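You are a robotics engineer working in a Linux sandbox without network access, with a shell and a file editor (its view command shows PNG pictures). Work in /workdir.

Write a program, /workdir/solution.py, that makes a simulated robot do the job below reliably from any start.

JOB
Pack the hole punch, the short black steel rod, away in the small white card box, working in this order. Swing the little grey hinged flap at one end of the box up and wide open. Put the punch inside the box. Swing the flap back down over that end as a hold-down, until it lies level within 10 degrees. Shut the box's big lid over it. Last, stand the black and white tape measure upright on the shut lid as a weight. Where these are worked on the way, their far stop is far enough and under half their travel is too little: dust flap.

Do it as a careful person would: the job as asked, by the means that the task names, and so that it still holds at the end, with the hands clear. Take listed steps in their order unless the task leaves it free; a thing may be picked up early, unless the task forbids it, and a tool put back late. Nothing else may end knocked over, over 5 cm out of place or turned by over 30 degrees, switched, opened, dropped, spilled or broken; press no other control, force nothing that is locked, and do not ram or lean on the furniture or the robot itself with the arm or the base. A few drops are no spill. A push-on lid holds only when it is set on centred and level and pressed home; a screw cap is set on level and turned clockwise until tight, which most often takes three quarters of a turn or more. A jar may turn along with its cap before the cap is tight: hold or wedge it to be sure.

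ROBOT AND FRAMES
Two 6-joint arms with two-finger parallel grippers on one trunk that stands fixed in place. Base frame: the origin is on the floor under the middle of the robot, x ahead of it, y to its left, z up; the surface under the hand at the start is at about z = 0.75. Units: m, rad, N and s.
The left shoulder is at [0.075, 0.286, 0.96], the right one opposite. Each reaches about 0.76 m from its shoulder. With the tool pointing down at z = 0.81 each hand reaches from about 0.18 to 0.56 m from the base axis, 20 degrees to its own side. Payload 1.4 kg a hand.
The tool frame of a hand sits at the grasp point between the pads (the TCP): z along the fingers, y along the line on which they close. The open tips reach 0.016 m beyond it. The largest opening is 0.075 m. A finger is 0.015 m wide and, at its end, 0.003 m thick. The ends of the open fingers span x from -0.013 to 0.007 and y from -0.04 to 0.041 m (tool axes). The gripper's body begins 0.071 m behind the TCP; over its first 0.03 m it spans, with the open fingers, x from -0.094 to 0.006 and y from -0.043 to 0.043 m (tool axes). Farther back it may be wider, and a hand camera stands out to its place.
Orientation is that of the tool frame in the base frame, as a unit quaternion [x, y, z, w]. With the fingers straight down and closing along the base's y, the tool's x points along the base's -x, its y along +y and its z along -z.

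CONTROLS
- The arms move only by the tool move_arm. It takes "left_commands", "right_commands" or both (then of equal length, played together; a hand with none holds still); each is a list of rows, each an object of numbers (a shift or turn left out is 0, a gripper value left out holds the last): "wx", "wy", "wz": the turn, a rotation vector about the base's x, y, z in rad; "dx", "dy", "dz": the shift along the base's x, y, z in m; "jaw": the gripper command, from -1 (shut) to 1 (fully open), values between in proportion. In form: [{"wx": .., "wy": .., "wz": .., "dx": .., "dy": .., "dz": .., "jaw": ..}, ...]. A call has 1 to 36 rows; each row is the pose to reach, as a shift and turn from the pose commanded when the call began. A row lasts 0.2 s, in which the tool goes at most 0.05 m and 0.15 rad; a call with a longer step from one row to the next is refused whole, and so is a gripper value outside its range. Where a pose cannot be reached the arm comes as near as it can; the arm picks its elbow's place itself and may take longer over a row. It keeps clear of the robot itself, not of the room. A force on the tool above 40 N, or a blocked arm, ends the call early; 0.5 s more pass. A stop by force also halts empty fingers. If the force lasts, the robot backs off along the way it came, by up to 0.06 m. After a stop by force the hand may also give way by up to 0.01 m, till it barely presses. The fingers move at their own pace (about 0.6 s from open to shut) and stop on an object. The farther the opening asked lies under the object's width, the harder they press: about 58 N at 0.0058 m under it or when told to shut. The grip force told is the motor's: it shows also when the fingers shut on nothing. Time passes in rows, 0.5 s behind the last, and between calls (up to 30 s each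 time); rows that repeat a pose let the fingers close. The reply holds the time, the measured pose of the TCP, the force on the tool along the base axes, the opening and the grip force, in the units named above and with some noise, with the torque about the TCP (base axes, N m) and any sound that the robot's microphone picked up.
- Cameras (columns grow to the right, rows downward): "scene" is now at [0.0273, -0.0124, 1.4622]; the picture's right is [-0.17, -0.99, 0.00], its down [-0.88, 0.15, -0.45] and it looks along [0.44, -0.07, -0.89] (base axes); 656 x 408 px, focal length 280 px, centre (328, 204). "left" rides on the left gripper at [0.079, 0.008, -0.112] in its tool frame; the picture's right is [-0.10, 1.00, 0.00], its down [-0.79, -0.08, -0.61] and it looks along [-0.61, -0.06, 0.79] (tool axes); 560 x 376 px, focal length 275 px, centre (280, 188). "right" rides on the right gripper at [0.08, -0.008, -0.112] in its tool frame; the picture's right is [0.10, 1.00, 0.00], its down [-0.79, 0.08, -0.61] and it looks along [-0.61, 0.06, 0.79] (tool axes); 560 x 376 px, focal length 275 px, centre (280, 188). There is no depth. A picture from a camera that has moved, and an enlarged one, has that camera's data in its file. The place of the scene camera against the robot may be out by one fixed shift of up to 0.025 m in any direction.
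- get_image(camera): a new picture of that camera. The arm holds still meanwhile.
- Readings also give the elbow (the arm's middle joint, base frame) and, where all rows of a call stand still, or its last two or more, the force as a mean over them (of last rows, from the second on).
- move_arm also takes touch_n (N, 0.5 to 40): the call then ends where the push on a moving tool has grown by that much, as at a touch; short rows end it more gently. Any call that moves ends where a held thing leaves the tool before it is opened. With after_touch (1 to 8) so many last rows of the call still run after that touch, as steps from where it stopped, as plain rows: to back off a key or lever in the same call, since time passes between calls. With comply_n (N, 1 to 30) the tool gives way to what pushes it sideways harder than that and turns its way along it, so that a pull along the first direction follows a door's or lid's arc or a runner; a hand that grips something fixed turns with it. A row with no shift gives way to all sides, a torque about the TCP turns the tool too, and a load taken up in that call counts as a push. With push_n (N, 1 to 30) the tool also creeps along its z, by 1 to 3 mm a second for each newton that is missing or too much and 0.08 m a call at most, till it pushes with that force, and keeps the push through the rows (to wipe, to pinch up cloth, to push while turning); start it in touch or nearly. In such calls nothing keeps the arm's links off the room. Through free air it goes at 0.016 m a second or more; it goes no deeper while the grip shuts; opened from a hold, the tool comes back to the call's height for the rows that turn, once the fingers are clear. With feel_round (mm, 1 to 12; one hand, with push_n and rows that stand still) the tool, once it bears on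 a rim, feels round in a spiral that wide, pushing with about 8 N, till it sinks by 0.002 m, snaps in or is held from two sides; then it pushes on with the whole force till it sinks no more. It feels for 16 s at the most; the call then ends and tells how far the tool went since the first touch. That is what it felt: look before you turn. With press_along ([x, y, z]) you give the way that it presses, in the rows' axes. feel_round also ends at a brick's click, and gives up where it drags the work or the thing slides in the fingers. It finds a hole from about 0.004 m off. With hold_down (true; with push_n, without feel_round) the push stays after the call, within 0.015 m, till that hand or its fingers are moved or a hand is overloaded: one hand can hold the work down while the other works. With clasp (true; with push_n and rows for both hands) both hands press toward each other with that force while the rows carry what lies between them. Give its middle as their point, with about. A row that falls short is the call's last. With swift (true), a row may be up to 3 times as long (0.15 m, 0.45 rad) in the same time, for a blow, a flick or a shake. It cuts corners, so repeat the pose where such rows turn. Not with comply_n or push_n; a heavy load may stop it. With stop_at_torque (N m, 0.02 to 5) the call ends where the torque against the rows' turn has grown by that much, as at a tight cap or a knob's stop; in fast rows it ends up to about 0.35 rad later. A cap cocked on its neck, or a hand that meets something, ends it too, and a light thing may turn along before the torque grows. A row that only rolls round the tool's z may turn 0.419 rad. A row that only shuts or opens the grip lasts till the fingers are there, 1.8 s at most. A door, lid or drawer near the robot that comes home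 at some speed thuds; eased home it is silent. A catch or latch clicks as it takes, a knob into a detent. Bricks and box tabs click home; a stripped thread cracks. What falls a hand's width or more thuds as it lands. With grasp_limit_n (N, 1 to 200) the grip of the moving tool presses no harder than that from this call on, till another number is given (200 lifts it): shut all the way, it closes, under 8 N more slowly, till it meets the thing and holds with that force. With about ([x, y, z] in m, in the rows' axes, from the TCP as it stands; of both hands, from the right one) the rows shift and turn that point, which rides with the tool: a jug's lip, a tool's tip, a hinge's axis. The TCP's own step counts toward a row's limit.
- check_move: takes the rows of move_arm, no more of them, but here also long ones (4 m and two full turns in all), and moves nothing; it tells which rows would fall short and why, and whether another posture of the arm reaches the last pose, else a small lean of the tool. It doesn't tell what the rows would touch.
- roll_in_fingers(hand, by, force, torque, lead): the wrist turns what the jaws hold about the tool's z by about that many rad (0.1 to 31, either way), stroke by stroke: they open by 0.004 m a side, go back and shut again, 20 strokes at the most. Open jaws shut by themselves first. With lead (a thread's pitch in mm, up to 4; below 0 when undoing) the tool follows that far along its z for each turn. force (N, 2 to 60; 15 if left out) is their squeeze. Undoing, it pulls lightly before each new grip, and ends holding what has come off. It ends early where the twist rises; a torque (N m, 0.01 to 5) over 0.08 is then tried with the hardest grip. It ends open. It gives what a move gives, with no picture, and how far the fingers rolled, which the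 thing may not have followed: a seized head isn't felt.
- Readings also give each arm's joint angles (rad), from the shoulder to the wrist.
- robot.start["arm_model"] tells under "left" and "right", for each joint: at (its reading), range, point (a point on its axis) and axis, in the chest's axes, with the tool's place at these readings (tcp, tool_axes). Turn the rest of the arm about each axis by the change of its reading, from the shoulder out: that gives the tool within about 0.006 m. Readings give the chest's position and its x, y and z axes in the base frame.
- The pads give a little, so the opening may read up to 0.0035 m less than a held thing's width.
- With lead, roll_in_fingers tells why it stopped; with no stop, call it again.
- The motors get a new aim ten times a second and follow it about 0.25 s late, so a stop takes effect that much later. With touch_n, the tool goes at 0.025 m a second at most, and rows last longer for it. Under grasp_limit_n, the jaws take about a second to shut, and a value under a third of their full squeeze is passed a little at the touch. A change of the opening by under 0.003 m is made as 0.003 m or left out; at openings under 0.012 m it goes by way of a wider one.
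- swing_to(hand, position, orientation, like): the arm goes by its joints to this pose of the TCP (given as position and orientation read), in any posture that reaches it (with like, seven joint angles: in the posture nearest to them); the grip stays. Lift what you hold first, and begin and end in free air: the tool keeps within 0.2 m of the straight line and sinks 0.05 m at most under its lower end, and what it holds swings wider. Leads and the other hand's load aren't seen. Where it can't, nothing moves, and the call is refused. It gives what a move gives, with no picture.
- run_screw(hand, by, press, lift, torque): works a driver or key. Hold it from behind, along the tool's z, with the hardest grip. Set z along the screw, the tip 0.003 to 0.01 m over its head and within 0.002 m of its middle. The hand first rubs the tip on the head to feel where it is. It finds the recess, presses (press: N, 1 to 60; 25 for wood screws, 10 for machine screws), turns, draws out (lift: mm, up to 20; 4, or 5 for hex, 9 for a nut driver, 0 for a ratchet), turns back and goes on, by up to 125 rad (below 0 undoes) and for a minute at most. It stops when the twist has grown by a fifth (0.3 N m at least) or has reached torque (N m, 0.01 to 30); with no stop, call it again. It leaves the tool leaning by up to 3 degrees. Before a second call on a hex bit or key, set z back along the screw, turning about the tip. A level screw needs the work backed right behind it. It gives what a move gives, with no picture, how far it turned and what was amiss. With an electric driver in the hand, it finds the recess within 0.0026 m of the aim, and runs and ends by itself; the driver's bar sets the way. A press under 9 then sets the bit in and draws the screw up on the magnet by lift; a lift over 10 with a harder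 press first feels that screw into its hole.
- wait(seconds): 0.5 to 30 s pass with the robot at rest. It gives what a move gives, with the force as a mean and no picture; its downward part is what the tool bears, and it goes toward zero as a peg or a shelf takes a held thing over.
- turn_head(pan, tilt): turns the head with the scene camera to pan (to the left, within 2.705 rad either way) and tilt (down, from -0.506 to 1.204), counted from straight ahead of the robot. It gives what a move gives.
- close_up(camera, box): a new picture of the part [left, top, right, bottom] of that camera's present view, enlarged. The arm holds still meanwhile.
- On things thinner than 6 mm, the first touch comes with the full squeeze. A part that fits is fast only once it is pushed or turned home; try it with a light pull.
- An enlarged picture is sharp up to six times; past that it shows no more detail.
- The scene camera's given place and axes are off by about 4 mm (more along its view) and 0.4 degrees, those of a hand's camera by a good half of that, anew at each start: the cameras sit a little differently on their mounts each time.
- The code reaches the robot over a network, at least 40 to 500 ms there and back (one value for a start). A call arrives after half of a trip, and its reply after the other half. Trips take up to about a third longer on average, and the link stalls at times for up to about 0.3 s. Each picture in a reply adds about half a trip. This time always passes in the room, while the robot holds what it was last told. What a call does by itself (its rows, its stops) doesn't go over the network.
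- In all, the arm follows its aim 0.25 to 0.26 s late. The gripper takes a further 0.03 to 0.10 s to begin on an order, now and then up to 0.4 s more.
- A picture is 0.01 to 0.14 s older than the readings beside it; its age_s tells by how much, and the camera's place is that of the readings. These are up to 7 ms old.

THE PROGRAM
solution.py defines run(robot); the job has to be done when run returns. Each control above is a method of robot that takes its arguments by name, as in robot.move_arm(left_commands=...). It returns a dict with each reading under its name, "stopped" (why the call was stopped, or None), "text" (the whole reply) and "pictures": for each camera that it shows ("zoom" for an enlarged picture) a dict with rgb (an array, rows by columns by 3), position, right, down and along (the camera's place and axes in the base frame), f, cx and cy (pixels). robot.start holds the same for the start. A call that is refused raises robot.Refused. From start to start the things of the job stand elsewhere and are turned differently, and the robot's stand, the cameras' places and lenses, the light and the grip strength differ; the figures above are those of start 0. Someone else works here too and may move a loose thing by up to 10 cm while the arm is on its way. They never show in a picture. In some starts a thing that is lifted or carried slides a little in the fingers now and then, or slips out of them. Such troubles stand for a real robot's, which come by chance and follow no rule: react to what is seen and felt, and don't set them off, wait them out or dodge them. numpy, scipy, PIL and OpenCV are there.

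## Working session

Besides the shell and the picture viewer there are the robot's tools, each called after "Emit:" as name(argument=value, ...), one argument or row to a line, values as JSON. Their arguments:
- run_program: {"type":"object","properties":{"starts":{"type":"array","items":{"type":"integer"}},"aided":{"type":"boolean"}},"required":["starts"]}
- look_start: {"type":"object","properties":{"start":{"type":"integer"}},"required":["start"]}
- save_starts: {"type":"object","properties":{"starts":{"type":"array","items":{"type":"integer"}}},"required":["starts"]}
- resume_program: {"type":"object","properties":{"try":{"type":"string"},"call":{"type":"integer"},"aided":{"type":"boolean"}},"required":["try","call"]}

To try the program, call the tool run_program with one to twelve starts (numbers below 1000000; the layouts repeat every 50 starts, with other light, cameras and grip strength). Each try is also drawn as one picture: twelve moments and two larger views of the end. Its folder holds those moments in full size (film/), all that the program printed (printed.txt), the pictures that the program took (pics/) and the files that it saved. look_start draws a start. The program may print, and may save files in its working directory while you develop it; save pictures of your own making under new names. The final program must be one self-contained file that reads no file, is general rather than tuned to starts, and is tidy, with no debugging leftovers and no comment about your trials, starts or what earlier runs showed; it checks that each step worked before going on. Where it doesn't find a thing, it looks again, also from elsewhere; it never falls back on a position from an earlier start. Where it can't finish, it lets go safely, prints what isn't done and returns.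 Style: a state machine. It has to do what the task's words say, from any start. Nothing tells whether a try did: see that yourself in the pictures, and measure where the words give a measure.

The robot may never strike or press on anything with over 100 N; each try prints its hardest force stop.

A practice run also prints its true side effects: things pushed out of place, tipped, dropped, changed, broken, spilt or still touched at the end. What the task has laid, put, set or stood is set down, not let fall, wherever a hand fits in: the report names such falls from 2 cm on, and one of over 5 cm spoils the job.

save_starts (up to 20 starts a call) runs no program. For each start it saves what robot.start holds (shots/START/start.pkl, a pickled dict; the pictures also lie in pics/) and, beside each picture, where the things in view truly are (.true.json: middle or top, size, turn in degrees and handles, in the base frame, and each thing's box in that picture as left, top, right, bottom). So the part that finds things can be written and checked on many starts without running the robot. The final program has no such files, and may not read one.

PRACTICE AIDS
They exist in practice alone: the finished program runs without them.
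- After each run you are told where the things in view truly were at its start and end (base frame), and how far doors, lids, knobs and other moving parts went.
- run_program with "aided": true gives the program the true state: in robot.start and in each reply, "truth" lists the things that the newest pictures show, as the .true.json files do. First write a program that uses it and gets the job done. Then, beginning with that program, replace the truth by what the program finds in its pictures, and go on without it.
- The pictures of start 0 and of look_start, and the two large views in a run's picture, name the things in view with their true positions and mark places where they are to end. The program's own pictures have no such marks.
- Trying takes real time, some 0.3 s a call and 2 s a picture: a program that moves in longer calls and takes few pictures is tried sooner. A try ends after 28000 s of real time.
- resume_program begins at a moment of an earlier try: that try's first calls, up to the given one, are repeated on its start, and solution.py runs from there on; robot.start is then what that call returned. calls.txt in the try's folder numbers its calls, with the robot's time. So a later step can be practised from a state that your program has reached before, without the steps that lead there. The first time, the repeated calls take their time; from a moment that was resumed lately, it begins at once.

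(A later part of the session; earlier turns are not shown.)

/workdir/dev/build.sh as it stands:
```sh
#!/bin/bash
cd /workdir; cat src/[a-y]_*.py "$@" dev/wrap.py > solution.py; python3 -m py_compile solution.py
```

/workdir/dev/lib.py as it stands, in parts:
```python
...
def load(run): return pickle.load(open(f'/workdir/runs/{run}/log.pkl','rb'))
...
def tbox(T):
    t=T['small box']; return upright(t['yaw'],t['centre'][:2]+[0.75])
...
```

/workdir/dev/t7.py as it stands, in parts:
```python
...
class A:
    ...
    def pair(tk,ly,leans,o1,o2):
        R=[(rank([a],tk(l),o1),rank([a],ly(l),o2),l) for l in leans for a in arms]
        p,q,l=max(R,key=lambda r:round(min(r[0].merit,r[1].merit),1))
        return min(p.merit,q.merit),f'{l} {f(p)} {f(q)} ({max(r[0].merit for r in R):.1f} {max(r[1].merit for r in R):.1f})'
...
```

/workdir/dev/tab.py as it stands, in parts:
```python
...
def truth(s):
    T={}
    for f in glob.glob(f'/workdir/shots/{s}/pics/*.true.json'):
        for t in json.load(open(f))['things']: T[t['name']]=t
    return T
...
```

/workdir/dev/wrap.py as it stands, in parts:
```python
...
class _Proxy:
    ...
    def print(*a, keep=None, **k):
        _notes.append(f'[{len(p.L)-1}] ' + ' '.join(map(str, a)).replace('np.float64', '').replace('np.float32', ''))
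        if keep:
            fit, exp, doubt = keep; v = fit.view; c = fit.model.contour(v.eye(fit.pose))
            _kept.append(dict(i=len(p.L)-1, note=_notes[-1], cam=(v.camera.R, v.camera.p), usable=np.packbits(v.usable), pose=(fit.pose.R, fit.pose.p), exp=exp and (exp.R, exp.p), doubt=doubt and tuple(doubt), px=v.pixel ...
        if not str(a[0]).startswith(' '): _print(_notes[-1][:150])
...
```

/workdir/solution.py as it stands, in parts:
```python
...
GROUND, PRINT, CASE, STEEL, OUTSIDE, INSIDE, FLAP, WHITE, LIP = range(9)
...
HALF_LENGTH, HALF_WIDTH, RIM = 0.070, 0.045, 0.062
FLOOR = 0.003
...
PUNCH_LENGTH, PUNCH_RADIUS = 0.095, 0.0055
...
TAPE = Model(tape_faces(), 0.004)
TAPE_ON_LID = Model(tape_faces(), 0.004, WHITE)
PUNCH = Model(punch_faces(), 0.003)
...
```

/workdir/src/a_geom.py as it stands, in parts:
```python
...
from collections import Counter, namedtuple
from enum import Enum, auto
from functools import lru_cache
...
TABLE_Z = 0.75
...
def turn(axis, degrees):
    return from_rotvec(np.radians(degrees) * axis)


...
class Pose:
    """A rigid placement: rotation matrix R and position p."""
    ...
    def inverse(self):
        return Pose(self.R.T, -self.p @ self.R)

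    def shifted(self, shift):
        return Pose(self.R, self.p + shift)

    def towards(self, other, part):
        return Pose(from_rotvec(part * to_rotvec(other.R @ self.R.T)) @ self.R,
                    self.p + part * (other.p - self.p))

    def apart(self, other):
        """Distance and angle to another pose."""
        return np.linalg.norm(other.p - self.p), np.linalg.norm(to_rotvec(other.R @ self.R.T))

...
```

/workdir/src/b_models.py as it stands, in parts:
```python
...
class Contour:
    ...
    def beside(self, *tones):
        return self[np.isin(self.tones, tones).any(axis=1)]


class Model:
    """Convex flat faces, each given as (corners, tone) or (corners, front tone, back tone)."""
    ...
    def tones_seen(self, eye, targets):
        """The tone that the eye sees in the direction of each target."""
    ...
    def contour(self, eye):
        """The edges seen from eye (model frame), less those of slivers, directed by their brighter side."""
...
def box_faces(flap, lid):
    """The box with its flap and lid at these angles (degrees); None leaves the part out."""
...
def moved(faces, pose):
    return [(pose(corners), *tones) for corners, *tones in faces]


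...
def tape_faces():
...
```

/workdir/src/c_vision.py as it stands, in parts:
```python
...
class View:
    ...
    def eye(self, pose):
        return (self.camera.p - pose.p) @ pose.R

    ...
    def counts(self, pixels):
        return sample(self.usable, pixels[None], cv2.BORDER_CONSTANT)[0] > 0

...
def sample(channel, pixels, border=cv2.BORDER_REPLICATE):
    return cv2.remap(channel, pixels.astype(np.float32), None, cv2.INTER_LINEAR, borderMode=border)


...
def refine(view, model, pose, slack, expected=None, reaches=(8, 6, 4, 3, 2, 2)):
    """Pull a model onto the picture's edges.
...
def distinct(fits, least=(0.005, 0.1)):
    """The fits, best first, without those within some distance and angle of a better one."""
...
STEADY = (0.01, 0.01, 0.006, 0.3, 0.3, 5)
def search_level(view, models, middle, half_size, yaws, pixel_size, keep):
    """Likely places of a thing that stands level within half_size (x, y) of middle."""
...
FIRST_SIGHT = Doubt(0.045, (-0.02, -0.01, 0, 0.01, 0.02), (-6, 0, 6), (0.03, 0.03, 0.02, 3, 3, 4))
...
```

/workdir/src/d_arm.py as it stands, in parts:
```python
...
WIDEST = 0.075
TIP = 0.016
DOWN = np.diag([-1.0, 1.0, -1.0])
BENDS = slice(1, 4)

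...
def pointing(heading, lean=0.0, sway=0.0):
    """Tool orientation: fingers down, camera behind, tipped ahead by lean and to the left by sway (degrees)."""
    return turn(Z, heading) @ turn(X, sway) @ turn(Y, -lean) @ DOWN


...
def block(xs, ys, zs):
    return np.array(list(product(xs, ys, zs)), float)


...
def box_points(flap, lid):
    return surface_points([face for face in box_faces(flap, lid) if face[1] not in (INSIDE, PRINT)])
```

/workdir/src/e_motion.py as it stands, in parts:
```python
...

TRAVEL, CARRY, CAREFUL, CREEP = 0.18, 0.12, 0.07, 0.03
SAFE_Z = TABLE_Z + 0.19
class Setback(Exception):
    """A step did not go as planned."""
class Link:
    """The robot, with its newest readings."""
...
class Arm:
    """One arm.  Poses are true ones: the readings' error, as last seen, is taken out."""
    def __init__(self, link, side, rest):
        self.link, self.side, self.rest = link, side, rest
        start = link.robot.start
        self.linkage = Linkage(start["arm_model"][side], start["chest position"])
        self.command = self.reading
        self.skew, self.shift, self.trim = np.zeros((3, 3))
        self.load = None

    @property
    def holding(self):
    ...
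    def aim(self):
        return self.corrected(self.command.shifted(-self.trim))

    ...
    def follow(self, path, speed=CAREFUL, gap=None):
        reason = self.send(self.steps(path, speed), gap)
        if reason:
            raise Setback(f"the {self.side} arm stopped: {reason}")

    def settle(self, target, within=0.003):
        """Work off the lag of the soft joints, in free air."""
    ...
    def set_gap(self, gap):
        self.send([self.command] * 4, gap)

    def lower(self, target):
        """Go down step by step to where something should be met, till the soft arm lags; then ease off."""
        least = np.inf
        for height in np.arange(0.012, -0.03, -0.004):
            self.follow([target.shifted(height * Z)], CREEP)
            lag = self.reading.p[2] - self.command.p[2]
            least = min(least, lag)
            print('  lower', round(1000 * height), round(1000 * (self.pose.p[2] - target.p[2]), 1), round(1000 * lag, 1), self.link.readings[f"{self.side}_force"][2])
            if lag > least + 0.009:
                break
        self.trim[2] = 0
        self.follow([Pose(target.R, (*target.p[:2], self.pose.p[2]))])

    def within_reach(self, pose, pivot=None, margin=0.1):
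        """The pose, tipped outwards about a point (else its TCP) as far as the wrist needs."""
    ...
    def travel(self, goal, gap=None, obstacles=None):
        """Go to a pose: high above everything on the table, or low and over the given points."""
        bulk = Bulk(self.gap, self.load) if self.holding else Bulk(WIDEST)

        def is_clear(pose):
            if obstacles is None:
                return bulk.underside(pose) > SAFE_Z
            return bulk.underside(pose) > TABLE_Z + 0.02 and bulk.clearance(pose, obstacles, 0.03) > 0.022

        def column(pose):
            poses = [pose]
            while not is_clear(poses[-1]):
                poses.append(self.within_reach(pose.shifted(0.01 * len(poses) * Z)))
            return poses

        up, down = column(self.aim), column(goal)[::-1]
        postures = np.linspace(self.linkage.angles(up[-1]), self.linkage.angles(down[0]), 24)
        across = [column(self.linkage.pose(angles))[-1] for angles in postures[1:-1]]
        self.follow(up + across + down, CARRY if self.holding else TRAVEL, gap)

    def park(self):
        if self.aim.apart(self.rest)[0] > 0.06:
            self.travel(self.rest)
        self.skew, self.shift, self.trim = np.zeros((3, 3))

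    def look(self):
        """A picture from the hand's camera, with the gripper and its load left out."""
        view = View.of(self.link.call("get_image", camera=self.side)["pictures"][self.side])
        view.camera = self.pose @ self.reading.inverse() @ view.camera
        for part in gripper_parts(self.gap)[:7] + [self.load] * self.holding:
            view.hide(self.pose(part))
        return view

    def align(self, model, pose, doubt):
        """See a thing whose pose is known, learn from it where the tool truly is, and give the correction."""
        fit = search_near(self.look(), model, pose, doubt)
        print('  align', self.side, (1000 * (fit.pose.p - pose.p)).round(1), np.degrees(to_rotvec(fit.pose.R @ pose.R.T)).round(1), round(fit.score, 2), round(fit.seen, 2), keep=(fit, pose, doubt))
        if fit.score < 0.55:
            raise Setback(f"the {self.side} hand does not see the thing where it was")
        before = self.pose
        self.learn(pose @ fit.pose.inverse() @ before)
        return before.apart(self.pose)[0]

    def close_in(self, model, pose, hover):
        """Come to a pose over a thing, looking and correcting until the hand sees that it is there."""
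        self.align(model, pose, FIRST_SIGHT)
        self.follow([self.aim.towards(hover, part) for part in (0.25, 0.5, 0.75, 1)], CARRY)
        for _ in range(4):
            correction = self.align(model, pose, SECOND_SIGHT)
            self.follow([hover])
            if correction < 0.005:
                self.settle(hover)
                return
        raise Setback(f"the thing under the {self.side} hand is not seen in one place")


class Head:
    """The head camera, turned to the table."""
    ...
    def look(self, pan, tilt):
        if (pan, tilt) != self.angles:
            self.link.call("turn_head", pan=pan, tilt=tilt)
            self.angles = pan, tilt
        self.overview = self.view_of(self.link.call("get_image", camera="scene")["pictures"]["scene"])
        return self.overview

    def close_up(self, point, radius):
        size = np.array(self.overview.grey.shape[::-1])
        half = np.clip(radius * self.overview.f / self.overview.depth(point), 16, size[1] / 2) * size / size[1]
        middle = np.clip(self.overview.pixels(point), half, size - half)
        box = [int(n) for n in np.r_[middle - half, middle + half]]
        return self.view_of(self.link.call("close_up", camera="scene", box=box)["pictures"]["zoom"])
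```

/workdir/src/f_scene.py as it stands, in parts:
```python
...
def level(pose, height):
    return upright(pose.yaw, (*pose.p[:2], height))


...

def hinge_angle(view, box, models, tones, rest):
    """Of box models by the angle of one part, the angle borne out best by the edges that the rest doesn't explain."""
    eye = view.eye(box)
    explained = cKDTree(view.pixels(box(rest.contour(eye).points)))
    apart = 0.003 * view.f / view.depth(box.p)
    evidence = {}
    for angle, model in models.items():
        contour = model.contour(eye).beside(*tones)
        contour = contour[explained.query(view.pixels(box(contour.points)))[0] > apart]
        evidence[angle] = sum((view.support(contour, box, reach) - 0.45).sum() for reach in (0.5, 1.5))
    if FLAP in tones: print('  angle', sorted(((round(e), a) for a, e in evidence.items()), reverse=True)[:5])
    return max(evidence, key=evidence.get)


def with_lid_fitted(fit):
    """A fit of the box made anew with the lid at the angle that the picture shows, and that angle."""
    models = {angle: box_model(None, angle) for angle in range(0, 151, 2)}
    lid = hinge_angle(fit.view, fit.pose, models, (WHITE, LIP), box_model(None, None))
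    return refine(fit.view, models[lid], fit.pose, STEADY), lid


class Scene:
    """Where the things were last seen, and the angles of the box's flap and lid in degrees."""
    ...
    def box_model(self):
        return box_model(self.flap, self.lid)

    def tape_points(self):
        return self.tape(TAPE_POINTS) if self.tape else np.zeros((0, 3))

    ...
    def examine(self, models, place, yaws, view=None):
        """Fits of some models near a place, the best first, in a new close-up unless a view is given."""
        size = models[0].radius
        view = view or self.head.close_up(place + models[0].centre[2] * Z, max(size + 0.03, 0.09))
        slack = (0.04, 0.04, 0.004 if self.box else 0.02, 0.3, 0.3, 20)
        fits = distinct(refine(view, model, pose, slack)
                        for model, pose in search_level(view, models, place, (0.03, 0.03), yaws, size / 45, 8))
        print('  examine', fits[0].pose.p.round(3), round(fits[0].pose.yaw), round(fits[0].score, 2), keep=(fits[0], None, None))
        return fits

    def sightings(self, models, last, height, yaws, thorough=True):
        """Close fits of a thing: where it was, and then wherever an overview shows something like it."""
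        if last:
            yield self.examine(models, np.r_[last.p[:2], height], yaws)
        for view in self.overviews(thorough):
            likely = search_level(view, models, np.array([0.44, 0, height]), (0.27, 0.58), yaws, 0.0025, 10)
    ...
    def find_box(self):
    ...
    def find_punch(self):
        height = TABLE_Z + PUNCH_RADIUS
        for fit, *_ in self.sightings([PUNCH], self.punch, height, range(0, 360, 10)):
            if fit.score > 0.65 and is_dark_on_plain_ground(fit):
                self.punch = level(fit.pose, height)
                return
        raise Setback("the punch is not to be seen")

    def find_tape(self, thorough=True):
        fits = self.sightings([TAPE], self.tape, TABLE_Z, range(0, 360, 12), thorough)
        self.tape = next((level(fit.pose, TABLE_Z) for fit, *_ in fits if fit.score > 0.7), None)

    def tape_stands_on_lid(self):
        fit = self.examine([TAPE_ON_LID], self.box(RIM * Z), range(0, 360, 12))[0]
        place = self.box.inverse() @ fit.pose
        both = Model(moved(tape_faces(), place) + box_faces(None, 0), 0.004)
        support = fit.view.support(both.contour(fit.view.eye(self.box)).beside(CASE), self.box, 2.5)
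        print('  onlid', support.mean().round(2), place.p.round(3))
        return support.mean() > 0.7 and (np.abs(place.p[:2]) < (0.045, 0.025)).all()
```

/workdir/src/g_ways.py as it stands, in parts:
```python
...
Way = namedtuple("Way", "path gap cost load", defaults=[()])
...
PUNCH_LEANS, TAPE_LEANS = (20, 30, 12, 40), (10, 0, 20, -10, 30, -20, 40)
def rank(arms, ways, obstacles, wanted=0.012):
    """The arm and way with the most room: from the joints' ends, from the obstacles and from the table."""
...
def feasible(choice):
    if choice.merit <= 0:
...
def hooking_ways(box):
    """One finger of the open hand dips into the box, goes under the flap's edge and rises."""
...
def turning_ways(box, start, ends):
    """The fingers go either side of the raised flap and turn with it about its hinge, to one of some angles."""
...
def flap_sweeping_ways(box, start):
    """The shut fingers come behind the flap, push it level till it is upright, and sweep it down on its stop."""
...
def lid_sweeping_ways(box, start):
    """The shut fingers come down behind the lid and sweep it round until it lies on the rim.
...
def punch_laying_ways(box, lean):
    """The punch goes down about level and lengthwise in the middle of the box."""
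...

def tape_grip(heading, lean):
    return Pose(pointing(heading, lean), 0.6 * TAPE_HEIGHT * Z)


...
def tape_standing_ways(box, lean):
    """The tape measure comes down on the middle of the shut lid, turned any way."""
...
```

```bash
cd /workdir && python3 - <<'E'
def sub(p,a,b):
    s=open(p).read(); assert s.count(a)==1,(p,a,s.count(a)); open(p,'w').write(s.replace(a,b))
p='src/e_motion.py'
sub(p,"for height in np.arange(0.012, -0.03, -0.004):","for height in np.arange(0.02, -0.03, -0.004):")
sub(p,"if lag > least + 0.009:","if lag > min(least, 0.006) + 0.008:")
sub(p,"""        self.load = None

    @property""","""        self.load, self.largest_error = None, 0.034

    @property""")
sub(p,"""        if fit.score < 0.55:
            raise Setback(f"the {self.side} hand does not see the thing where it was")
""","""        if fit.score < 0.6 or fit.pose.apart(pose)[0] > self.largest_error:
            self.largest_error += 0.008
            raise Setback(f"the {self.side} hand does not see the thing where it was")
""")
sub(p,"def close_in(self, model, pose, hover):","def close_in(self, model, pose, hover, obstacles):")
sub(p,"        self.follow([self.aim.towards(hover, part) for part in (0.25, 0.5, 0.75, 1)], CARRY)\n","        self.travel(hover, obstacles=obstacles)\n")
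sub(p,"CARRY if self.holding else TRAVEL, gap)","TRAVEL if obstacles is None else NEAR, gap)")
sub(p,"TRAVEL, CARRY, CAREFUL","TRAVEL, NEAR, CAREFUL")
p='src/f_scene.py'
sub(p,'''    models = {angle: box_model(None, angle) for angle in range(0, 151, 2)}
    lid = hinge_angle(fit.view, fit.pose, models, (WHITE, LIP), box_model(None, None))
    return refine(fit.view, models[lid], fit.pose, STEADY), lid
''','''    models = {angle: box_model(None, angle) for angle in range(0, 151, 2)}
    likely = hinge_angle(fit.view, fit.pose, models, (WHITE, LIP), box_model(None, None))
    return max(((refine(fit.view, model, fit.pose, STEADY), angle) for angle, model in models.items()
                if abs(angle - likely) <= 4), key=lambda pair: pair[0].evidence - 0.5 * abs(pair[1] - likely))
''')
sub(p,'''        size = models[0].radius
        view = view or self.head.close_up(place + models[0].centre[2] * Z, max(size + 0.03, 0.09))
        slack = (0.04, 0.04, 0.004 if self.box else 0.02, 0.3, 0.3, 20)
        fits = distinct(refine(view, model, pose, slack)
                        for model, pose in search_level(view, models, place, (0.03, 0.03), yaws, size / 45, 8))
        print('  examine', fits[0].pose.p.round(3), round(fits[0].pose.yaw), round(fits[0].score, 2), keep=(fits[0], None, None))
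        return fits
''','''        size = models[0].radius
        slack = (0.04, 0.04, 0.004 if self.box else 0.02, 0.3, 0.3, 20)
        for _ in range(2):
            close = view or self.head.close_up(place + models[0].centre[2] * Z, max(size + 0.03, 0.09))
            fits = distinct(refine(close, model, pose, slack)
                            for model, pose in search_level(close, models, place, (0.03, 0.03), yaws, size / 45, 8))
            print('  examine', fits[0].pose.p.round(3), round(fits[0].pose.yaw), round(fits[0].score, 2), keep=(fits[0], None, None))
            aside = np.r_[fits[0].pose.p[:2] - place[:2], 0]
            if np.linalg.norm(aside) < 0.03:
                break
            place = place + aside
        return fits
''')
s=open(p).read(); a=s.index('    def find_tape(')
s=s[:a]+'''    def find_tape(self, thorough=True):
        fits = self.sightings([TAPE], self.tape, TABLE_Z, range(0, 360, 12), thorough)
        self.tape = next((level(fit.pose, TABLE_Z) for fit, *_ in fits if fit.score > 0.7), None)

    def tape_stands_on_lid(self):
        fit = self.examine([TAPE_ON_LID], self.box(RIM * Z), range(0, 360, 12))[0]
        place = self.box.inverse() @ fit.pose
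        both = Model(moved(tape_faces(), place) + box_faces(None, 0), 0.004)
        support = fit.view.support(both.contour(fit.view.eye(self.box)).beside(CASE), self.box, 2.5)
        print('  onlid', support.mean().round(2), place.p.round(3))
        return support.mean() > 0.7 and (np.abs(place.p[:2]) < (0.045, 0.025)).all()

'''
open(p,'w').write(s)
E
cat > src/h_job.py <<'E'

# ------------------------------------------------------------------ the job

class State(Enum):
    START = auto()
    CHECK = auto()
    RAISE_FLAP = auto()
    OPEN_FLAP = auto()
    TAKE_PUNCH = auto()
    LAY_PUNCH = auto()
    LOOK_INSIDE = auto()
    CLOSE_FLAP = auto()
    SHUT_LID = auto()
    TAKE_TAPE = auto()
    STAND_TAPE = auto()
    RECOVER = auto()
    GIVE_UP = auto()
    END = auto()


STEPS = ("swing the flap wide open", "put the punch in the box", "swing the flap back down", "shut the lid",
         "stand the tape measure on the lid")


class Job:
    """The state machine.  Each state has a method of its name, which gives the next state."""

    def __init__(self, robot):
        link = Link(robot)
        self.arms = [Arm(link, "left", Pose(pointing(50, 10), (0.19, 0.48, 1.02))),
                     Arm(link, "right", Pose(pointing(-10, 10), (0.21, -0.35, 1.03)))]
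        self.scene = Scene(Head(link), self.arms)
        self.tries = Counter()
        self.steps_done = 0
        self.carrier = self.lean = self.taken_from = None

    def run(self):
        state = State.START
        while state is not State.END:
            self.tries[state] += 1
            if self.tries[state] > (24 if state in (State.CHECK, State.RECOVER) else 5):
                state = State.GIVE_UP
            print(' STATE', state.name)
            try:
                state = getattr(self, state.name.lower())()
            except Setback as setback:
                print(f"{state.name}: {setback}")
                state = State.RECOVER

    def start(self):
        state = self.check()
        self.scene.find_tape(thorough=False)
        return state

    def check(self):
        """With the hands clear, see how things stand and choose the first step that is still open."""
        scene = self.scene
        for arm in self.arms:
            arm.park()
        scene.find_box()
        if self.steps_done < 2:
            if scene.flap is None:
                return State.GIVE_UP
            if scene.flap < (118 if self.tries[State.OPEN_FLAP] < 3 else 90):
                return State.RAISE_FLAP if scene.flap < 40 else State.OPEN_FLAP
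            self.steps_done = 1
            return State.TAKE_PUNCH
        if scene.flap is not None and scene.flap > 5:
            return State.CLOSE_FLAP
        self.steps_done = 3
        if scene.lid > (2 if self.tries[State.SHUT_LID] < 2 else 6):
            return State.SHUT_LID
        self.steps_done = 4
        return State.END if self.tries[State.STAND_TAPE] and scene.tape_stands_on_lid() else State.TAKE_TAPE

    def reach(self, choice, model, pose, distance):
        """Bring the chosen hand, by way of a look from some distance, to the beginning of its way."""
        arm, way = feasible(choice)
        print('  way', arm.side, round(choice.merit, 2), round(way.cost, 2))
        hover, middle = way.path[0], pose.p + min(model.centre[2], 0.035) * Z
        outlook = Pose(hover.R, middle - hover.R @ (0.04 - 0.35 * distance, 0, distance))
        arm.travel(arm.within_reach(outlook, middle), way.gap)
        arm.close_in(model, pose, hover, self.scene.obstacles())
        return arm, way.path

    def reach_box(self, ways, obstacles):
        return self.reach(rank(self.arms, ways, obstacles, 0.008), self.scene.box_model, self.scene.box, 0.14)

    def raise_flap(self):
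        arm, path = self.reach_box(hooking_ways(self.scene.box), self.scene.obstacles(with_flap=False))
        arm.follow(path[1:], CREEP)
        return State.CHECK

    def open_flap(self):
        scene = self.scene
        arm, path = self.reach_box(turning_ways(scene.box, scene.flap, (130, 112, 95)), scene.obstacles(with_flap=False))
        arm.follow(path[1:2], CREEP)
        arm.set_gap(0.004)
        arm.follow(path[2:-1], 0.05)
        arm.set_gap(0.02)
        arm.follow(path[-1:])
        return State.CHECK

    def take(self, model, pose, leans, taking_ways, placing_ways, obstacles, distance):
        options = [(rank([arm], taking_ways(pose, lean), obstacles),
                    rank([arm], placing_ways(self.scene.box, lean), obstacles), lean)
                   for lean, arm in product(leans, self.arms)]
        taking, _, self.lean = max(options, key=lambda option: round(min(option[0].merit, option[1].merit), 1))
        self.carrier, self.taken_from = self.reach(taking, model, pose, distance)
        return self.carrier, self.taken_from

    def take_punch(self):
        scene = self.scene
        scene.find_punch()
        arm, (hover, grip) = self.take(PUNCH, scene.punch, PUNCH_LEANS, punch_taking_ways, punch_laying_ways,
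                                       scene.obstacles(), 0.09)
        arm.lower(grip)
        arm.set_gap(0.0)
        if not 0.005 < arm.gap < 0.018:
            raise Setback("the fingers did not close on the punch")
        arm.load = (grip.inverse() @ scene.punch)(PUNCH.corners)
        arm.follow([hover])
        return State.LAY_PUNCH

    def lay_punch(self):
        scene = self.scene
        arm, way = feasible(rank([self.carrier], punch_laying_ways(scene.box, self.lean), scene.obstacles()))
        hover, _, rest = way.path
        outlook = arm.within_reach(Pose(hover.R @ turn(Y, self.lean - 5), hover.p + 0.035 * Z))
        arm.travel(outlook, obstacles=scene.obstacles())
        arm.close_in(scene.box_model, scene.box, hover, scene.obstacles())
        arm.lower(rest)
        arm.load = None
        arm.set_gap(way.gap)
        arm.follow([hover])
        return State.LOOK_INSIDE

    def look_inside(self):
        scene = self.scene
        for arm in self.arms:
            arm.park()
        scene.find_box()
        arm, way = feasible(rank(self.arms, peering_ways(scene.box), scene.obstacles(), 0.03))
        arm.travel(way.path[0], way.gap)
        arm.align(scene.box_model, scene.box, FIRST_SIGHT)
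        if punch_lies_in(arm.look(), scene.box_model, scene.box):
            self.steps_done = 2
        return State.CHECK

    def close_flap(self):
        scene = self.scene
        arm, path = self.reach_box(flap_sweeping_ways(scene.box, scene.flap), scene.obstacles(with_flap=False))
        arm.follow(path[1:-1], CREEP)
        arm.follow(path[-1:])
        return State.CHECK

    def shut_lid(self):
        scene = self.scene
        arm, path = self.reach_box(lid_sweeping_ways(scene.box, scene.lid), scene.tape_points())
        arm.follow(path[1:-1], 0.04)
        arm.follow(path[-1:])
        return State.CHECK

    def take_tape(self):
        scene = self.scene
        scene.find_tape()
        if not scene.tape:
            raise Setback("the tape measure is not to be seen")
        arm, (hover, grip) = self.take(TAPE, scene.tape, TAPE_LEANS, tape_taking_ways, tape_standing_ways,
                                       scene.box(box_points(None, 0)), 0.12)
        arm.follow([grip])
        arm.settle(grip)
        arm.set_gap(0.0)
        if not 0.025 < arm.gap < 0.044:
            raise Setback("the fingers did not close on the tape measure")
        arm.load = (grip.inverse() @ scene.tape)(TAPE.corners)
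        arm.follow([grip.shifted(0.03 * Z)])
        arm.settle(grip.shifted(0.03 * Z), 0.008)
        return State.STAND_TAPE

    def stand_tape(self):
        scene = self.scene
        obstacles = scene.box(box_points(None, 0))
        arm, way = feasible(rank([self.carrier], tape_standing_ways(scene.box, self.lean), obstacles))
        hover, rest = way.path
        arm.travel(hover.shifted(0.015 * Z), obstacles=obstacles)
        arm.close_in(scene.box_model, scene.box, hover, obstacles)
        arm.lower(rest)
        arm.load = None
        arm.set_gap(way.gap)
        arm.follow([rest.shifted(0.05 * Z)])
        return State.CHECK

    def recover(self):
        arm = self.carrier
        if arm and arm.holding:
            arm.travel(self.taken_from[0].shifted(0.02 * Z), obstacles=self.scene.box(box_points(self.scene.flap, self.scene.lid)))
            self.scene.find_box()
            return State.LAY_PUNCH if self.steps_done < 2 else State.STAND_TAPE
        punch_lost = self.steps_done < 2 and arm and arm.load is not None
        for arm in self.arms:
            arm.load = None
            if arm.aim.p[2] < SAFE_Z:
                arm.set_gap(arm.gap + 0.015)
        return State.LOOK_INSIDE if punch_lost else State.CHECK

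    def give_up(self):
        """Put back what is held, draw the hands clear and tell what is left to do."""
        for arm in self.arms:
            with suppress(Setback):
                if arm.holding:
                    hover, grip = self.taken_from
                    arm.travel(hover)
                    arm.lower(grip)
            with suppress(Setback):
                arm.load = None
                arm.set_gap(arm.gap + 0.02)
                arm.park()
        print("Not done:", "; ".join(STEPS[self.steps_done:]))
        return State.END


def run(robot):
    Job(robot).run()
E
python3 - <<'E'
def sub(p,a,b):
    s=open(p).read(); assert s.count(a)==1,(p,a,s.count(a)); open(p,'w').write(s.replace(a,b))
sub('/workdir/src/a_geom.py','from enum import','from contextlib import suppress\nfrom enum import')
sub('/workdir/src/f_scene.py','def hinge_angle(','''def punch_lies_in(view, model, box):
    """Whether something dark of about the punch's size shows on the box's white floor."""
    step = 0.002
    floor = block(np.arange(-0.066, 0.067, step), np.arange(-0.041, 0.042, step), (FLOOR,))
    pixels = view.pixels(box(floor[model.tones_seen(view.eye(box), floor) == INSIDE]))
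    grey = sample(view.grey, pixels[view.counts(pixels)][None])
    dark = (grey < 0.5 * np.median(grey)).sum() * step ** 2
    print('  dark', round(dark * 1e4, 1), round(grey.size / len(floor), 2))
    return dark > 0.5 * PUNCH_LENGTH * PUNCH_RADIUS


def hinge_angle(''')
sub('/workdir/src/g_ways.py','def tape_grip(','''def peering_ways(box):
    """The hand's camera comes right over the open box."""
    for heading, lean in product(range(0, 360, 20), (-20, -30, -10)):
        R = pointing(heading, lean)
        yield Way([box @ Pose(R, (0, -0.01, 0.28) - R @ LENS)], WIDEST, abs(lean + 24) / 60)


def tape_grip(''')
sub('/workdir/src/d_arm.py','TIP = 0.016\n','TIP = 0.016\nLENS = (0.08, 0, -0.112)\n')
E
cat > dev/t9.py <<'E'
from t7 import *
for n in list(range(38)):
    s=n%38; st=pickle.load(open(f'/workdir/shots/{s}/start.pkl','rb')); T=truth(s); arms=[A(st,'left'),A(st,'right')]
    o=[]
    for dx in(0,0.08):
        box=tbox(T).shifted(dx*X); c=rank(arms,peering_ways(box),box(box_points(130,110)),0.03); o.append(round(c.merit,2))
    if min(o)<0.5: print(s,box.p,o)
E
python3 dev/t9.py
```

```text
3 [0.561 0.028 0.75 ] [np.float64(0.91), np.float64(0.17)]
13 [0.563 0.005 0.75 ] [0.93, np.float64(0.14)]
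19 [0.531 0.034 0.75 ] [0.93, np.float64(0.05)]
20 [0.532 0.02  0.75 ] [0.93, np.float64(0.24)]
24 [ 0.554 -0.031  0.75 ] [0.93, np.float64(-0.08)]
29 [0.527 0.018 0.75 ] [0.93, np.float64(0.14)]
33 [ 0.603 -0.027  0.75 ] [np.float64(0.68), np.float64(-0.61)]
```

```bash
cd /workdir && python3 - <<'E'
def sub(p,a,b):
    s=open(p).read(); assert s.count(a)==1,(p,a,s.count(a)); open(p,'w').write(s.replace(a,b))
sub('/workdir/src/g_ways.py','''    """The hand's camera comes right over the open box."""
    for heading, lean in product(range(0, 360, 20), (-20, -30, -10)):
        R = pointing(heading, lean)
        yield Way([box @ Pose(R, (0, -0.01, 0.28) - R @ LENS)], WIDEST, abs(lean + 24) / 60)
''','''    """The hand's camera looks into the open box, as steeply as it can."""
    for heading, slope in product(range(0, 181, 20), range(0, 31, 6)):
        R, place = pointing(heading, slope - 20), turn(Z, heading) @ turn(Y, -slope) @ (0.29 * Z)
        yield Way([box @ Pose(R, place - R @ LENS)], WIDEST, slope / 60)
''')
E
python3 dev/t9.py; dev/build.sh
```

```text
0 [ 0.504 -0.009  0.75 ] [0.7, np.float64(0.02)]
3 [0.561 0.028 0.75 ] [0.68, np.float64(-1.31)]
4 [0.576 0.069 0.75 ] [0.68, np.float64(-0.88)]
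8 [0.528 0.088 0.75 ] [0.68, np.float64(0.4)]
13 [0.563 0.005 0.75 ] [np.float64(0.37), np.float64(-1.31)]
19 [0.531 0.034 0.75 ] [0.5, np.float64(-0.44)]
20 [0.532 0.02  0.75 ] [0.68, np.float64(-0.36)]
23 [0.49  0.005 0.75 ] [0.68, np.float64(0.27)]
24 [ 0.554 -0.031  0.75 ] [0.68, np.float64(-0.64)]
25 [ 0.543 -0.017  0.75 ] [0.5, -0.11]
26 [0.495 0.027 0.75 ] [0.68, np.float64(0.41)]
28 [ 0.521 -0.041  0.75 ] [0.68, np.float64(0.11)]
29 [0.527 0.018 0.75 ] [0.68, np.float64(-0.36)]
33 [ 0.603 -0.027  0.75 ] [np.float64(-0.43), np.float64(-1.31)]
35 [0.555 0.075 0.75 ] [0.68, np.float64(-0.63)]
```

Emit:
run_program(
  starts=[2,4,13,33,27,3,15,16],
  aided=true,
)

```text
start 2: the program ran to its end; ended at 225 s after 146 calls; force stops 0; side effects: none; picture: runs/012_start2/film.png
truly, at the start (base frame, m): dust flap middle [0.43, 0.014, 0.812], turned to -0.0 degrees (shut -5.0, open 130.0); hole punch middle [0.382, -0.227, 0.756], turned 0.0 degrees; small white box top [0.385, 0.045, 0.753], turned -37.0 degrees; box lid middle [0.423, 0.096, 0.86], turned to 110.0 degrees (shut 0.0, open 150.0); tape measure middle [0.341, 0.299, 0.783], turned -7.0 degrees; small box middle [0.385, 0.045, 0.781], turned -37.0 degrees; marking pen middle [0.313, 0.4, 0.755], turned -90.0 degrees; new wrist strap middle [0.55, -0.066, 0.752]; wrist strap tab middle [0.55, 0.057, 0.753], turned -90.0 degrees; strap end middle [0.55, 0.024, 0.752], turned to 0.0 degrees (shut -70.0, open 70.0)
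truly, at the end (base frame, m): box lid middle [0.374, 0.043, 0.813], turned to -0.0 degrees (shut 0.0, open 150.0); tape measure middle [0.38, 0.048, 0.849], turned 6.0 degrees; small box middle [0.378, 0.048, 0.781], turned -39.0 degrees; marking pen middle [0.313, 0.4, 0.755], turned -90.0 degrees; polish sponge middle [0.555, -0.34, 0.766]
truly, parts that move: dust flap turns from -5 (shut) to 130 (open) degrees: -0 at the start, -5 to 130 on the way, -5 at the end; box lid turns from 0 (shut) to 150 (open) degrees: 110 at the start, -0 to 110.1 on the way, -0 at the end; strap end turns from -70 (shut) to 70 (open) degrees: 0 at the start, 0 to 0 on the way, 0 at the end; strap end turns from -70 (shut) to 70 (open) degrees: 0 at the start, 0 to 0 on the way, 0 at the end; strap end turns from -70 (shut) to 70 (open) degrees: -0 at the start, -0 to -0 on the way, -0 at the end; pouch mouth turns from 0 (shut) to 26 (open) degrees: -0 at the start, -0 to -0 on the way, -0 at the end; zip slider slides from 0 (shut) to 127 (open) mm: 0 at the start, 0 to 0 on the way, 0 at the end

start 4: the program ran to its end; ended at 264 s after 138 calls; force stops 0; side effects: none; picture: runs/012_start4/film.png
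truly, at the start (base frame, m): dust flap middle [0.502, 0.015, 0.812], turned to -0.0 degrees (shut -5.0, open 130.0); hole punch middle [0.432, -0.227, 0.756], turned 0.0 degrees; small white box top [0.496, 0.069, 0.753], turned -86.0 degrees; box lid middle [0.56, 0.073, 0.86], turned to 110.0 degrees (shut 0.0, open 150.0); tape measure middle [0.437, 0.23, 0.783], turned -88.0 degrees; small box middle [0.496, 0.069, 0.781], turned -86.0 degrees; marking pen middle [0.363, 0.4, 0.755], turned -90.0 degrees; new wrist strap middle [0.6, -0.066, 0.752]
truly, at the end (base frame, m): box lid middle [0.493, 0.076, 0.813], turned to -0.0 degrees (shut 0.0, open 150.0); tape measure middle [0.502, 0.078, 0.849], turned 4.0 degrees; small box middle [0.5, 0.076, 0.781], turned -85.0 degrees; marking pen middle [0.363, 0.4, 0.755], turned -90.0 degrees
truly, parts that move: dust flap turns from -5 (shut) to 130 (open) degrees: -0 at the start, -5 to 123.1 on the way, -5 at the end; box lid turns from 0 (shut) to 150 (open) degrees: 110 at the start, -0 to 110.1 on the way, -0 at the end; pouch mouth turns from 0 (shut) to 26 (open) degrees: -0 at the start, -0 to -0 on the way, -0 at the end; strap end turns from -70 (shut) to 70 (open) degrees: -0 at the start, -0 to -0 on the way, 0 at the end; strap end turns from -70 (shut) to 70 (open) degrees: 0 at the start, 0 to 0 on the way, 0 at the end; strap end turns from -70 (shut) to 70 (open) degrees: -0 at the start, -0 to -0 on the way, -0 at the end

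start 13: the program ran to its end; ended at 294 s after 168 calls; force stops 0; side effects: none; picture: runs/012_start13/film.png
truly, at the start (base frame, m): dust flap middle [0.485, -0.049, 0.812], turned to -0.0 degrees (shut -5.0, open 130.0); hole punch middle [0.482, -0.228, 0.756], turned 0.0 degrees; small white box top [0.483, 0.005, 0.753], turned -90.0 degrees; box lid middle [0.547, 0.005, 0.86], turned to 110.0 degrees (shut 0.0, open 150.0); tape measure middle [0.49, 0.269, 0.783], turned 22.0 degrees; small box middle [0.483, 0.005, 0.781], turned -90.0 degrees; marking pen middle [0.413, 0.4, 0.755], turned -90.0 degrees; new wrist strap middle [0.65, -0.066, 0.752]
truly, at the end (base frame, m): box lid middle [0.478, 0.0, 0.813], turned to -0.0 degrees (shut 0.0, open 150.0); tape measure middle [0.487, 0.003, 0.849], turned -13.0 degrees; small box middle [0.485, 0.0, 0.781], turned -88.0 degrees; marking pen middle [0.413, 0.4, 0.755], turned -90.0 degrees
truly, parts that move: dust flap turns from -5 (shut) to 130 (open) degrees: -0 at the start, -5 to 127.2 on the way, -5 at the end; box lid turns from 0 (shut) to 150 (open) degrees: 110 at the start, -0 to 110.1 on the way, -0 at the end; pouch mouth turns from 0 (shut) to 26 (open) degrees: -0 at the start, -0 to -0 on the way, -0 at the end; strap end turns from -70 (shut) to 70 (open) degrees: 0 at the start, 0 to 0 on the way, 0 at the end
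[64] TAKE_PUNCH: the right hand does not see the thing where it was

start 33: the program ran to its end; ended at 245 s after 157 calls; force stops 0; side effects: none; picture: runs/012_start33/film.png
truly, at the start (base frame, m): dust flap middle [0.537, -0.079, 0.812], turned to -0.0 degrees (shut -5.0, open 130.0); hole punch middle [0.432, -0.228, 0.756], turned 0.0 degrees; small white box top [0.523, -0.027, 0.753], turned -78.0 degrees; box lid middle [0.586, -0.013, 0.86], turned to 110.0 degrees (shut 0.0, open 150.0); tape measure middle [0.498, 0.4, 0.783], turned 170.0 degrees; small box middle [0.523, -0.027, 0.781], turned -78.0 degrees; new wrist strap middle [0.6, -0.066, 0.752]; marking pen middle [0.363, 0.4, 0.755], turned -90.0 degrees; wrist strap tab middle [0.6, 0.057, 0.753], turned -90.0 degrees; polish sponge middle [0.605, -0.34, 0.766]
truly, at the end (base frame, m): dust flap middle [0.551, -0.105, 0.829], turned to 128.2 degrees (shut -5.0, open 130.0); hole punch middle [0.543, -0.019, 0.762], turned 1.0 degrees; small white box top [0.531, -0.029, 0.755], turned -77.0 degrees; box lid middle [0.593, -0.012, 0.862], turned to 109.6 degrees (shut 0.0, open 150.0); tape measure middle [0.498, 0.4, 0.783], turned 170.0 degrees; small box middle [0.531, -0.029, 0.783], turned -77.0 degrees; marking pen middle [0.363, 0.4, 0.755], turned -90.0 degrees
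truly, parts that move: dust flap turns from -5 (shut) to 130 (open) degrees: -0 at the start, -0 to 128.9 on the way, 128.2 at the end; box lid turns from 0 (shut) to 150 (open) degrees: 110 at the start, 109.6 to 110.2 on the way, 109.6 at the end; pouch mouth turns from 0 (shut) to 26 (open) degrees: -0 at the start, -0 to -0 on the way, -0 at the end; strap end turns from -70 (shut) to 70 (open) degrees: -0 at the start, -0 to -0 on the way, -0 at the end; strap end turns from -70 (shut) to 70 (open) degrees: -0 at the start, -0 to -0 on the way, -0 at the end; strap end turns from -70 (shut) to 70 (open) degrees: -0 at the start, -0 to -0 on the way, -0 at the end; strap end turns from -70 (shut) to 70 (open) degrees: -0 at the start, -0 to -0 on the way, -0 at the end
[83] LOOK_INSIDE: no hand has a clear way to the work
[132] LOOK_INSIDE: no hand has a clear way to the work
[137] TAKE_PUNCH: the right hand does not see the thing where it was
[144] TAKE_PUNCH: the right hand does not see the thing where it was
[151] TAKE_PUNCH: the right hand does not see the thing where it was
[157] Not done: put the punch in the box; swing the flap back down; shut the lid; stand the tape measure on the lid

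start 27: the program ran to its end; ended at 211 s after 130 calls; force stops 0; side effects: none; picture: runs/012_start27/film.png
truly, at the start (base frame, m): dust flap middle [0.417, 0.084, 0.812], turned to -0.0 degrees (shut -5.0, open 130.0); hole punch middle [0.382, -0.227, 0.756], turned 0.0 degrees; small white box top [0.417, 0.138, 0.753], turned -93.0 degrees; box lid middle [0.481, 0.135, 0.86], turned to 110.0 degrees (shut 0.0, open 150.0); tape measure middle [0.408, 0.311, 0.783], turned -43.0 degrees; small box middle [0.417, 0.138, 0.781], turned -93.0 degrees; marking pen middle [0.313, 0.4, 0.755], turned -90.0 degrees; new wrist strap middle [0.55, -0.066, 0.752]; strap end middle [0.55, 0.024, 0.752], turned to 0.0 degrees (shut -70.0, open 70.0); wrist strap tab middle [0.55, 0.057, 0.753], turned -90.0 degrees; strapless pouch middle [0.588, 0.508, 0.776], turned -87.0 degrees; pouch mouth middle [0.595, 0.508, 0.793], turned to -0.0 degrees (shut 0.0, open 26.0)
truly, at the end (base frame, m): dust flap middle [0.417, 0.081, 0.811], turned to -5.0 degrees (shut -5.0, open 130.0); box lid middle [0.41, 0.135, 0.813], turned to -0.0 degrees (shut 0.0, open 150.0); tape measure middle [0.42, 0.134, 0.849], turned -3.0 degrees; small box middle [0.417, 0.135, 0.781], turned -92.0 degrees; marking pen middle [0.313, 0.4, 0.755], turned -90.0 degrees; polish sponge middle [0.555, -0.34, 0.766]; strapless pouch middle [0.588, 0.508, 0.776], turned -87.0 degrees
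truly, parts that move: dust flap turns from -5 (shut) to 130 (open) degrees: -0 at the start, -5 to 129.8 on the way, -5 at the end; box lid turns from 0 (shut) to 150 (open) degrees: 110 at the start, -0 to 110.1 on the way, -0 at the end; strap end turns from -70 (shut) to 70 (open) degrees: 0 at the start, 0 to 0 on the way, 0 at the end; pouch mouth turns from 0 (shut) to 26 (open) degrees: -0 at the start, -0 to -0 on the way, -0 at the end

start 3: the program ran to its end; ended at 222 s after 143 calls; force stops 0; side effects: none; picture: runs/012_start3/film.png
truly, at the start (base frame, m): dust flap middle [0.48, -0.026, 0.812], turned to -0.0 degrees (shut -5.0, open 130.0); hole punch middle [0.382, -0.177, 0.756], turned 0.0 degrees; small white box top [0.481, 0.028, 0.753], turned -94.0 degrees; box lid middle [0.545, 0.024, 0.86], turned to 110.0 degrees (shut 0.0, open 150.0); tape measure middle [0.466, 0.428, 0.783], turned 136.0 degrees; small box middle [0.481, 0.028, 0.781], turned -94.0 degrees; wrist strap tab middle [0.55, 0.107, 0.753], turned -90.0 degrees; marking pen middle [0.313, 0.45, 0.755], turned -90.0 degrees; new wrist strap middle [0.55, -0.016, 0.752]; polish sponge middle [0.555, -0.29, 0.766]
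truly, at the end (base frame, m): box lid middle [0.477, 0.025, 0.813], turned to -0.0 degrees (shut 0.0, open 150.0); tape measure middle [0.485, 0.026, 0.849], turned 177.0 degrees; small box middle [0.484, 0.025, 0.781], turned -93.0 degrees; marking pen middle [0.313, 0.45, 0.755], turned -90.0 degrees
truly, parts that move: dust flap turns from -5 (shut) to 130 (open) degrees: -0 at the start, -5 to 130 on the way, -5 at the end; box lid turns from 0 (shut) to 150 (open) degrees: 110 at the start, -0 to 110.1 on the way, -0 at the end; strap end turns from -70 (shut) to 70 (open) degrees: -0 at the start, -0 to -0 on the way, -0 at the end; pouch mouth turns from 0 (shut) to 26 (open) degrees: -0 at the start, -0 to -0 on the way, -0 at the end

start 15: the program ran to its end; ended at 309 s after 175 calls; force stops 0; side effects: none; picture: runs/012_start15/film.png
truly, at the start (base frame, m): dust flap middle [0.371, -0.002, 0.812], turned to -0.0 degrees (shut -5.0, open 130.0); hole punch middle [0.382, -0.177, 0.756], turned 0.0 degrees; small white box top [0.402, 0.042, 0.753], turned -128.0 degrees; box lid middle [0.453, 0.003, 0.86], turned to 110.0 degrees (shut 0.0, open 150.0); tape measure middle [0.405, 0.267, 0.783], turned 24.0 degrees; small box middle [0.402, 0.042, 0.781], turned -128.0 degrees; wrist strap tab middle [0.55, 0.107, 0.753], turned -90.0 degrees; strap end middle [0.55, 0.074, 0.752], turned to 0.0 degrees (shut -70.0, open 70.0); new wrist strap middle [0.55, -0.016, 0.752]; polish sponge middle [0.555, -0.29, 0.766]; marking pen middle [0.313, 0.45, 0.755], turned -90.0 degrees
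truly, at the end (base frame, m): dust flap middle [0.371, 0.0, 0.811], turned to -5.0 degrees (shut -5.0, open 130.0); box lid middle [0.397, 0.048, 0.813], turned to -0.0 degrees (shut 0.0, open 150.0); tape measure middle [0.405, 0.048, 0.849], turned 6.0 degrees; small box middle [0.402, 0.044, 0.781], turned -128.0 degrees; marking pen middle [0.313, 0.45, 0.755], turned -90.0 degrees; polish sponge middle [0.555, -0.29, 0.766]
truly, parts that move: dust flap turns from -5 (shut) to 130 (open) degrees: -0 at the start, -5 to 124.6 on the way, -5 at the end; box lid turns from 0 (shut) to 150 (open) degrees: 110 at the start, -0 to 110.1 on the way, -0 at the end; strap end turns from -70 (shut) to 70 (open) degrees: 0 at the start, 0 to 0 on the way, 0 at the end; pouch mouth turns from 0 (shut) to 26 (open) degrees: -0 at the start, -0 to -0 on the way, -0 at the end; strap end turns from -70 (shut) to 70 (open) degrees: 0 at the start, 0 to 0 on the way, 0 at the end; strap end turns from -70 (shut) to 70 (open) degrees: -0 at the start, -0 to -0 on the way, -0 at the end
[54] LAY_PUNCH: the right arm stopped: stopped in row 6 (right hand): the held thing left the tool; the commanded pose is now the measured one

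start 16: the program ran to its end; ended at 259 s after 158 calls; force stops 0; side effects: none; picture: runs/012_start16/film.png
truly, at the start (base frame, m): dust flap middle [0.481, 0.038, 0.812], turned to -0.0 degrees (shut -5.0, open 130.0); hole punch middle [0.382, -0.177, 0.756], turned 0.0 degrees; small white box top [0.473, 0.091, 0.753], turned -83.0 degrees; box lid middle [0.537, 0.098, 0.86], turned to 110.0 degrees (shut 0.0, open 150.0); tape measure middle [0.442, 0.358, 0.783], turned -59.0 degrees; small box middle [0.473, 0.091, 0.781], turned -83.0 degrees; marking pen middle [0.313, 0.45, 0.755], turned -90.0 degrees; new wrist strap middle [0.55, -0.016, 0.752]; polish sponge middle [0.555, -0.29, 0.766]; ring tab middle [0.694, 0.26, 0.753], turned 10.0 degrees
truly, at the end (base frame, m): box lid middle [0.469, 0.095, 0.813], turned to -0.0 degrees (shut 0.0, open 150.0); tape measure middle [0.48, 0.093, 0.849], turned 5.0 degrees; small box middle [0.476, 0.095, 0.781], turned -84.0 degrees; marking pen middle [0.313, 0.45, 0.755], turned -90.0 degrees; strapless pouch middle [0.588, 0.558, 0.776], turned -87.0 degrees; polish sponge middle [0.555, -0.29, 0.766]
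truly, parts that move: dust flap turns from -5 (shut) to 130 (open) degrees: -0 at the start, -5 to 128.9 on the way, -5 at the end; box lid turns from 0 (shut) to 150 (open) degrees: 110 at the start, -0 to 110.4 on the way, -0 at the end; pouch mouth turns from 0 (shut) to 26 (open) degrees: -0 at the start, -0 to -0 on the way, -0 at the end; strap end turns from -70 (shut) to 70 (open) degrees: -0 at the start, -0 to -0 on the way, -0 at the end; strap end turns from -70 (shut) to 70 (open) degrees: -0 at the start, -0 to -0 on the way, -0 at the end
[19] OPEN_FLAP: the right hand does not see the thing where it was
[25] OPEN_FLAP: the right hand does not see the thing where it was
```

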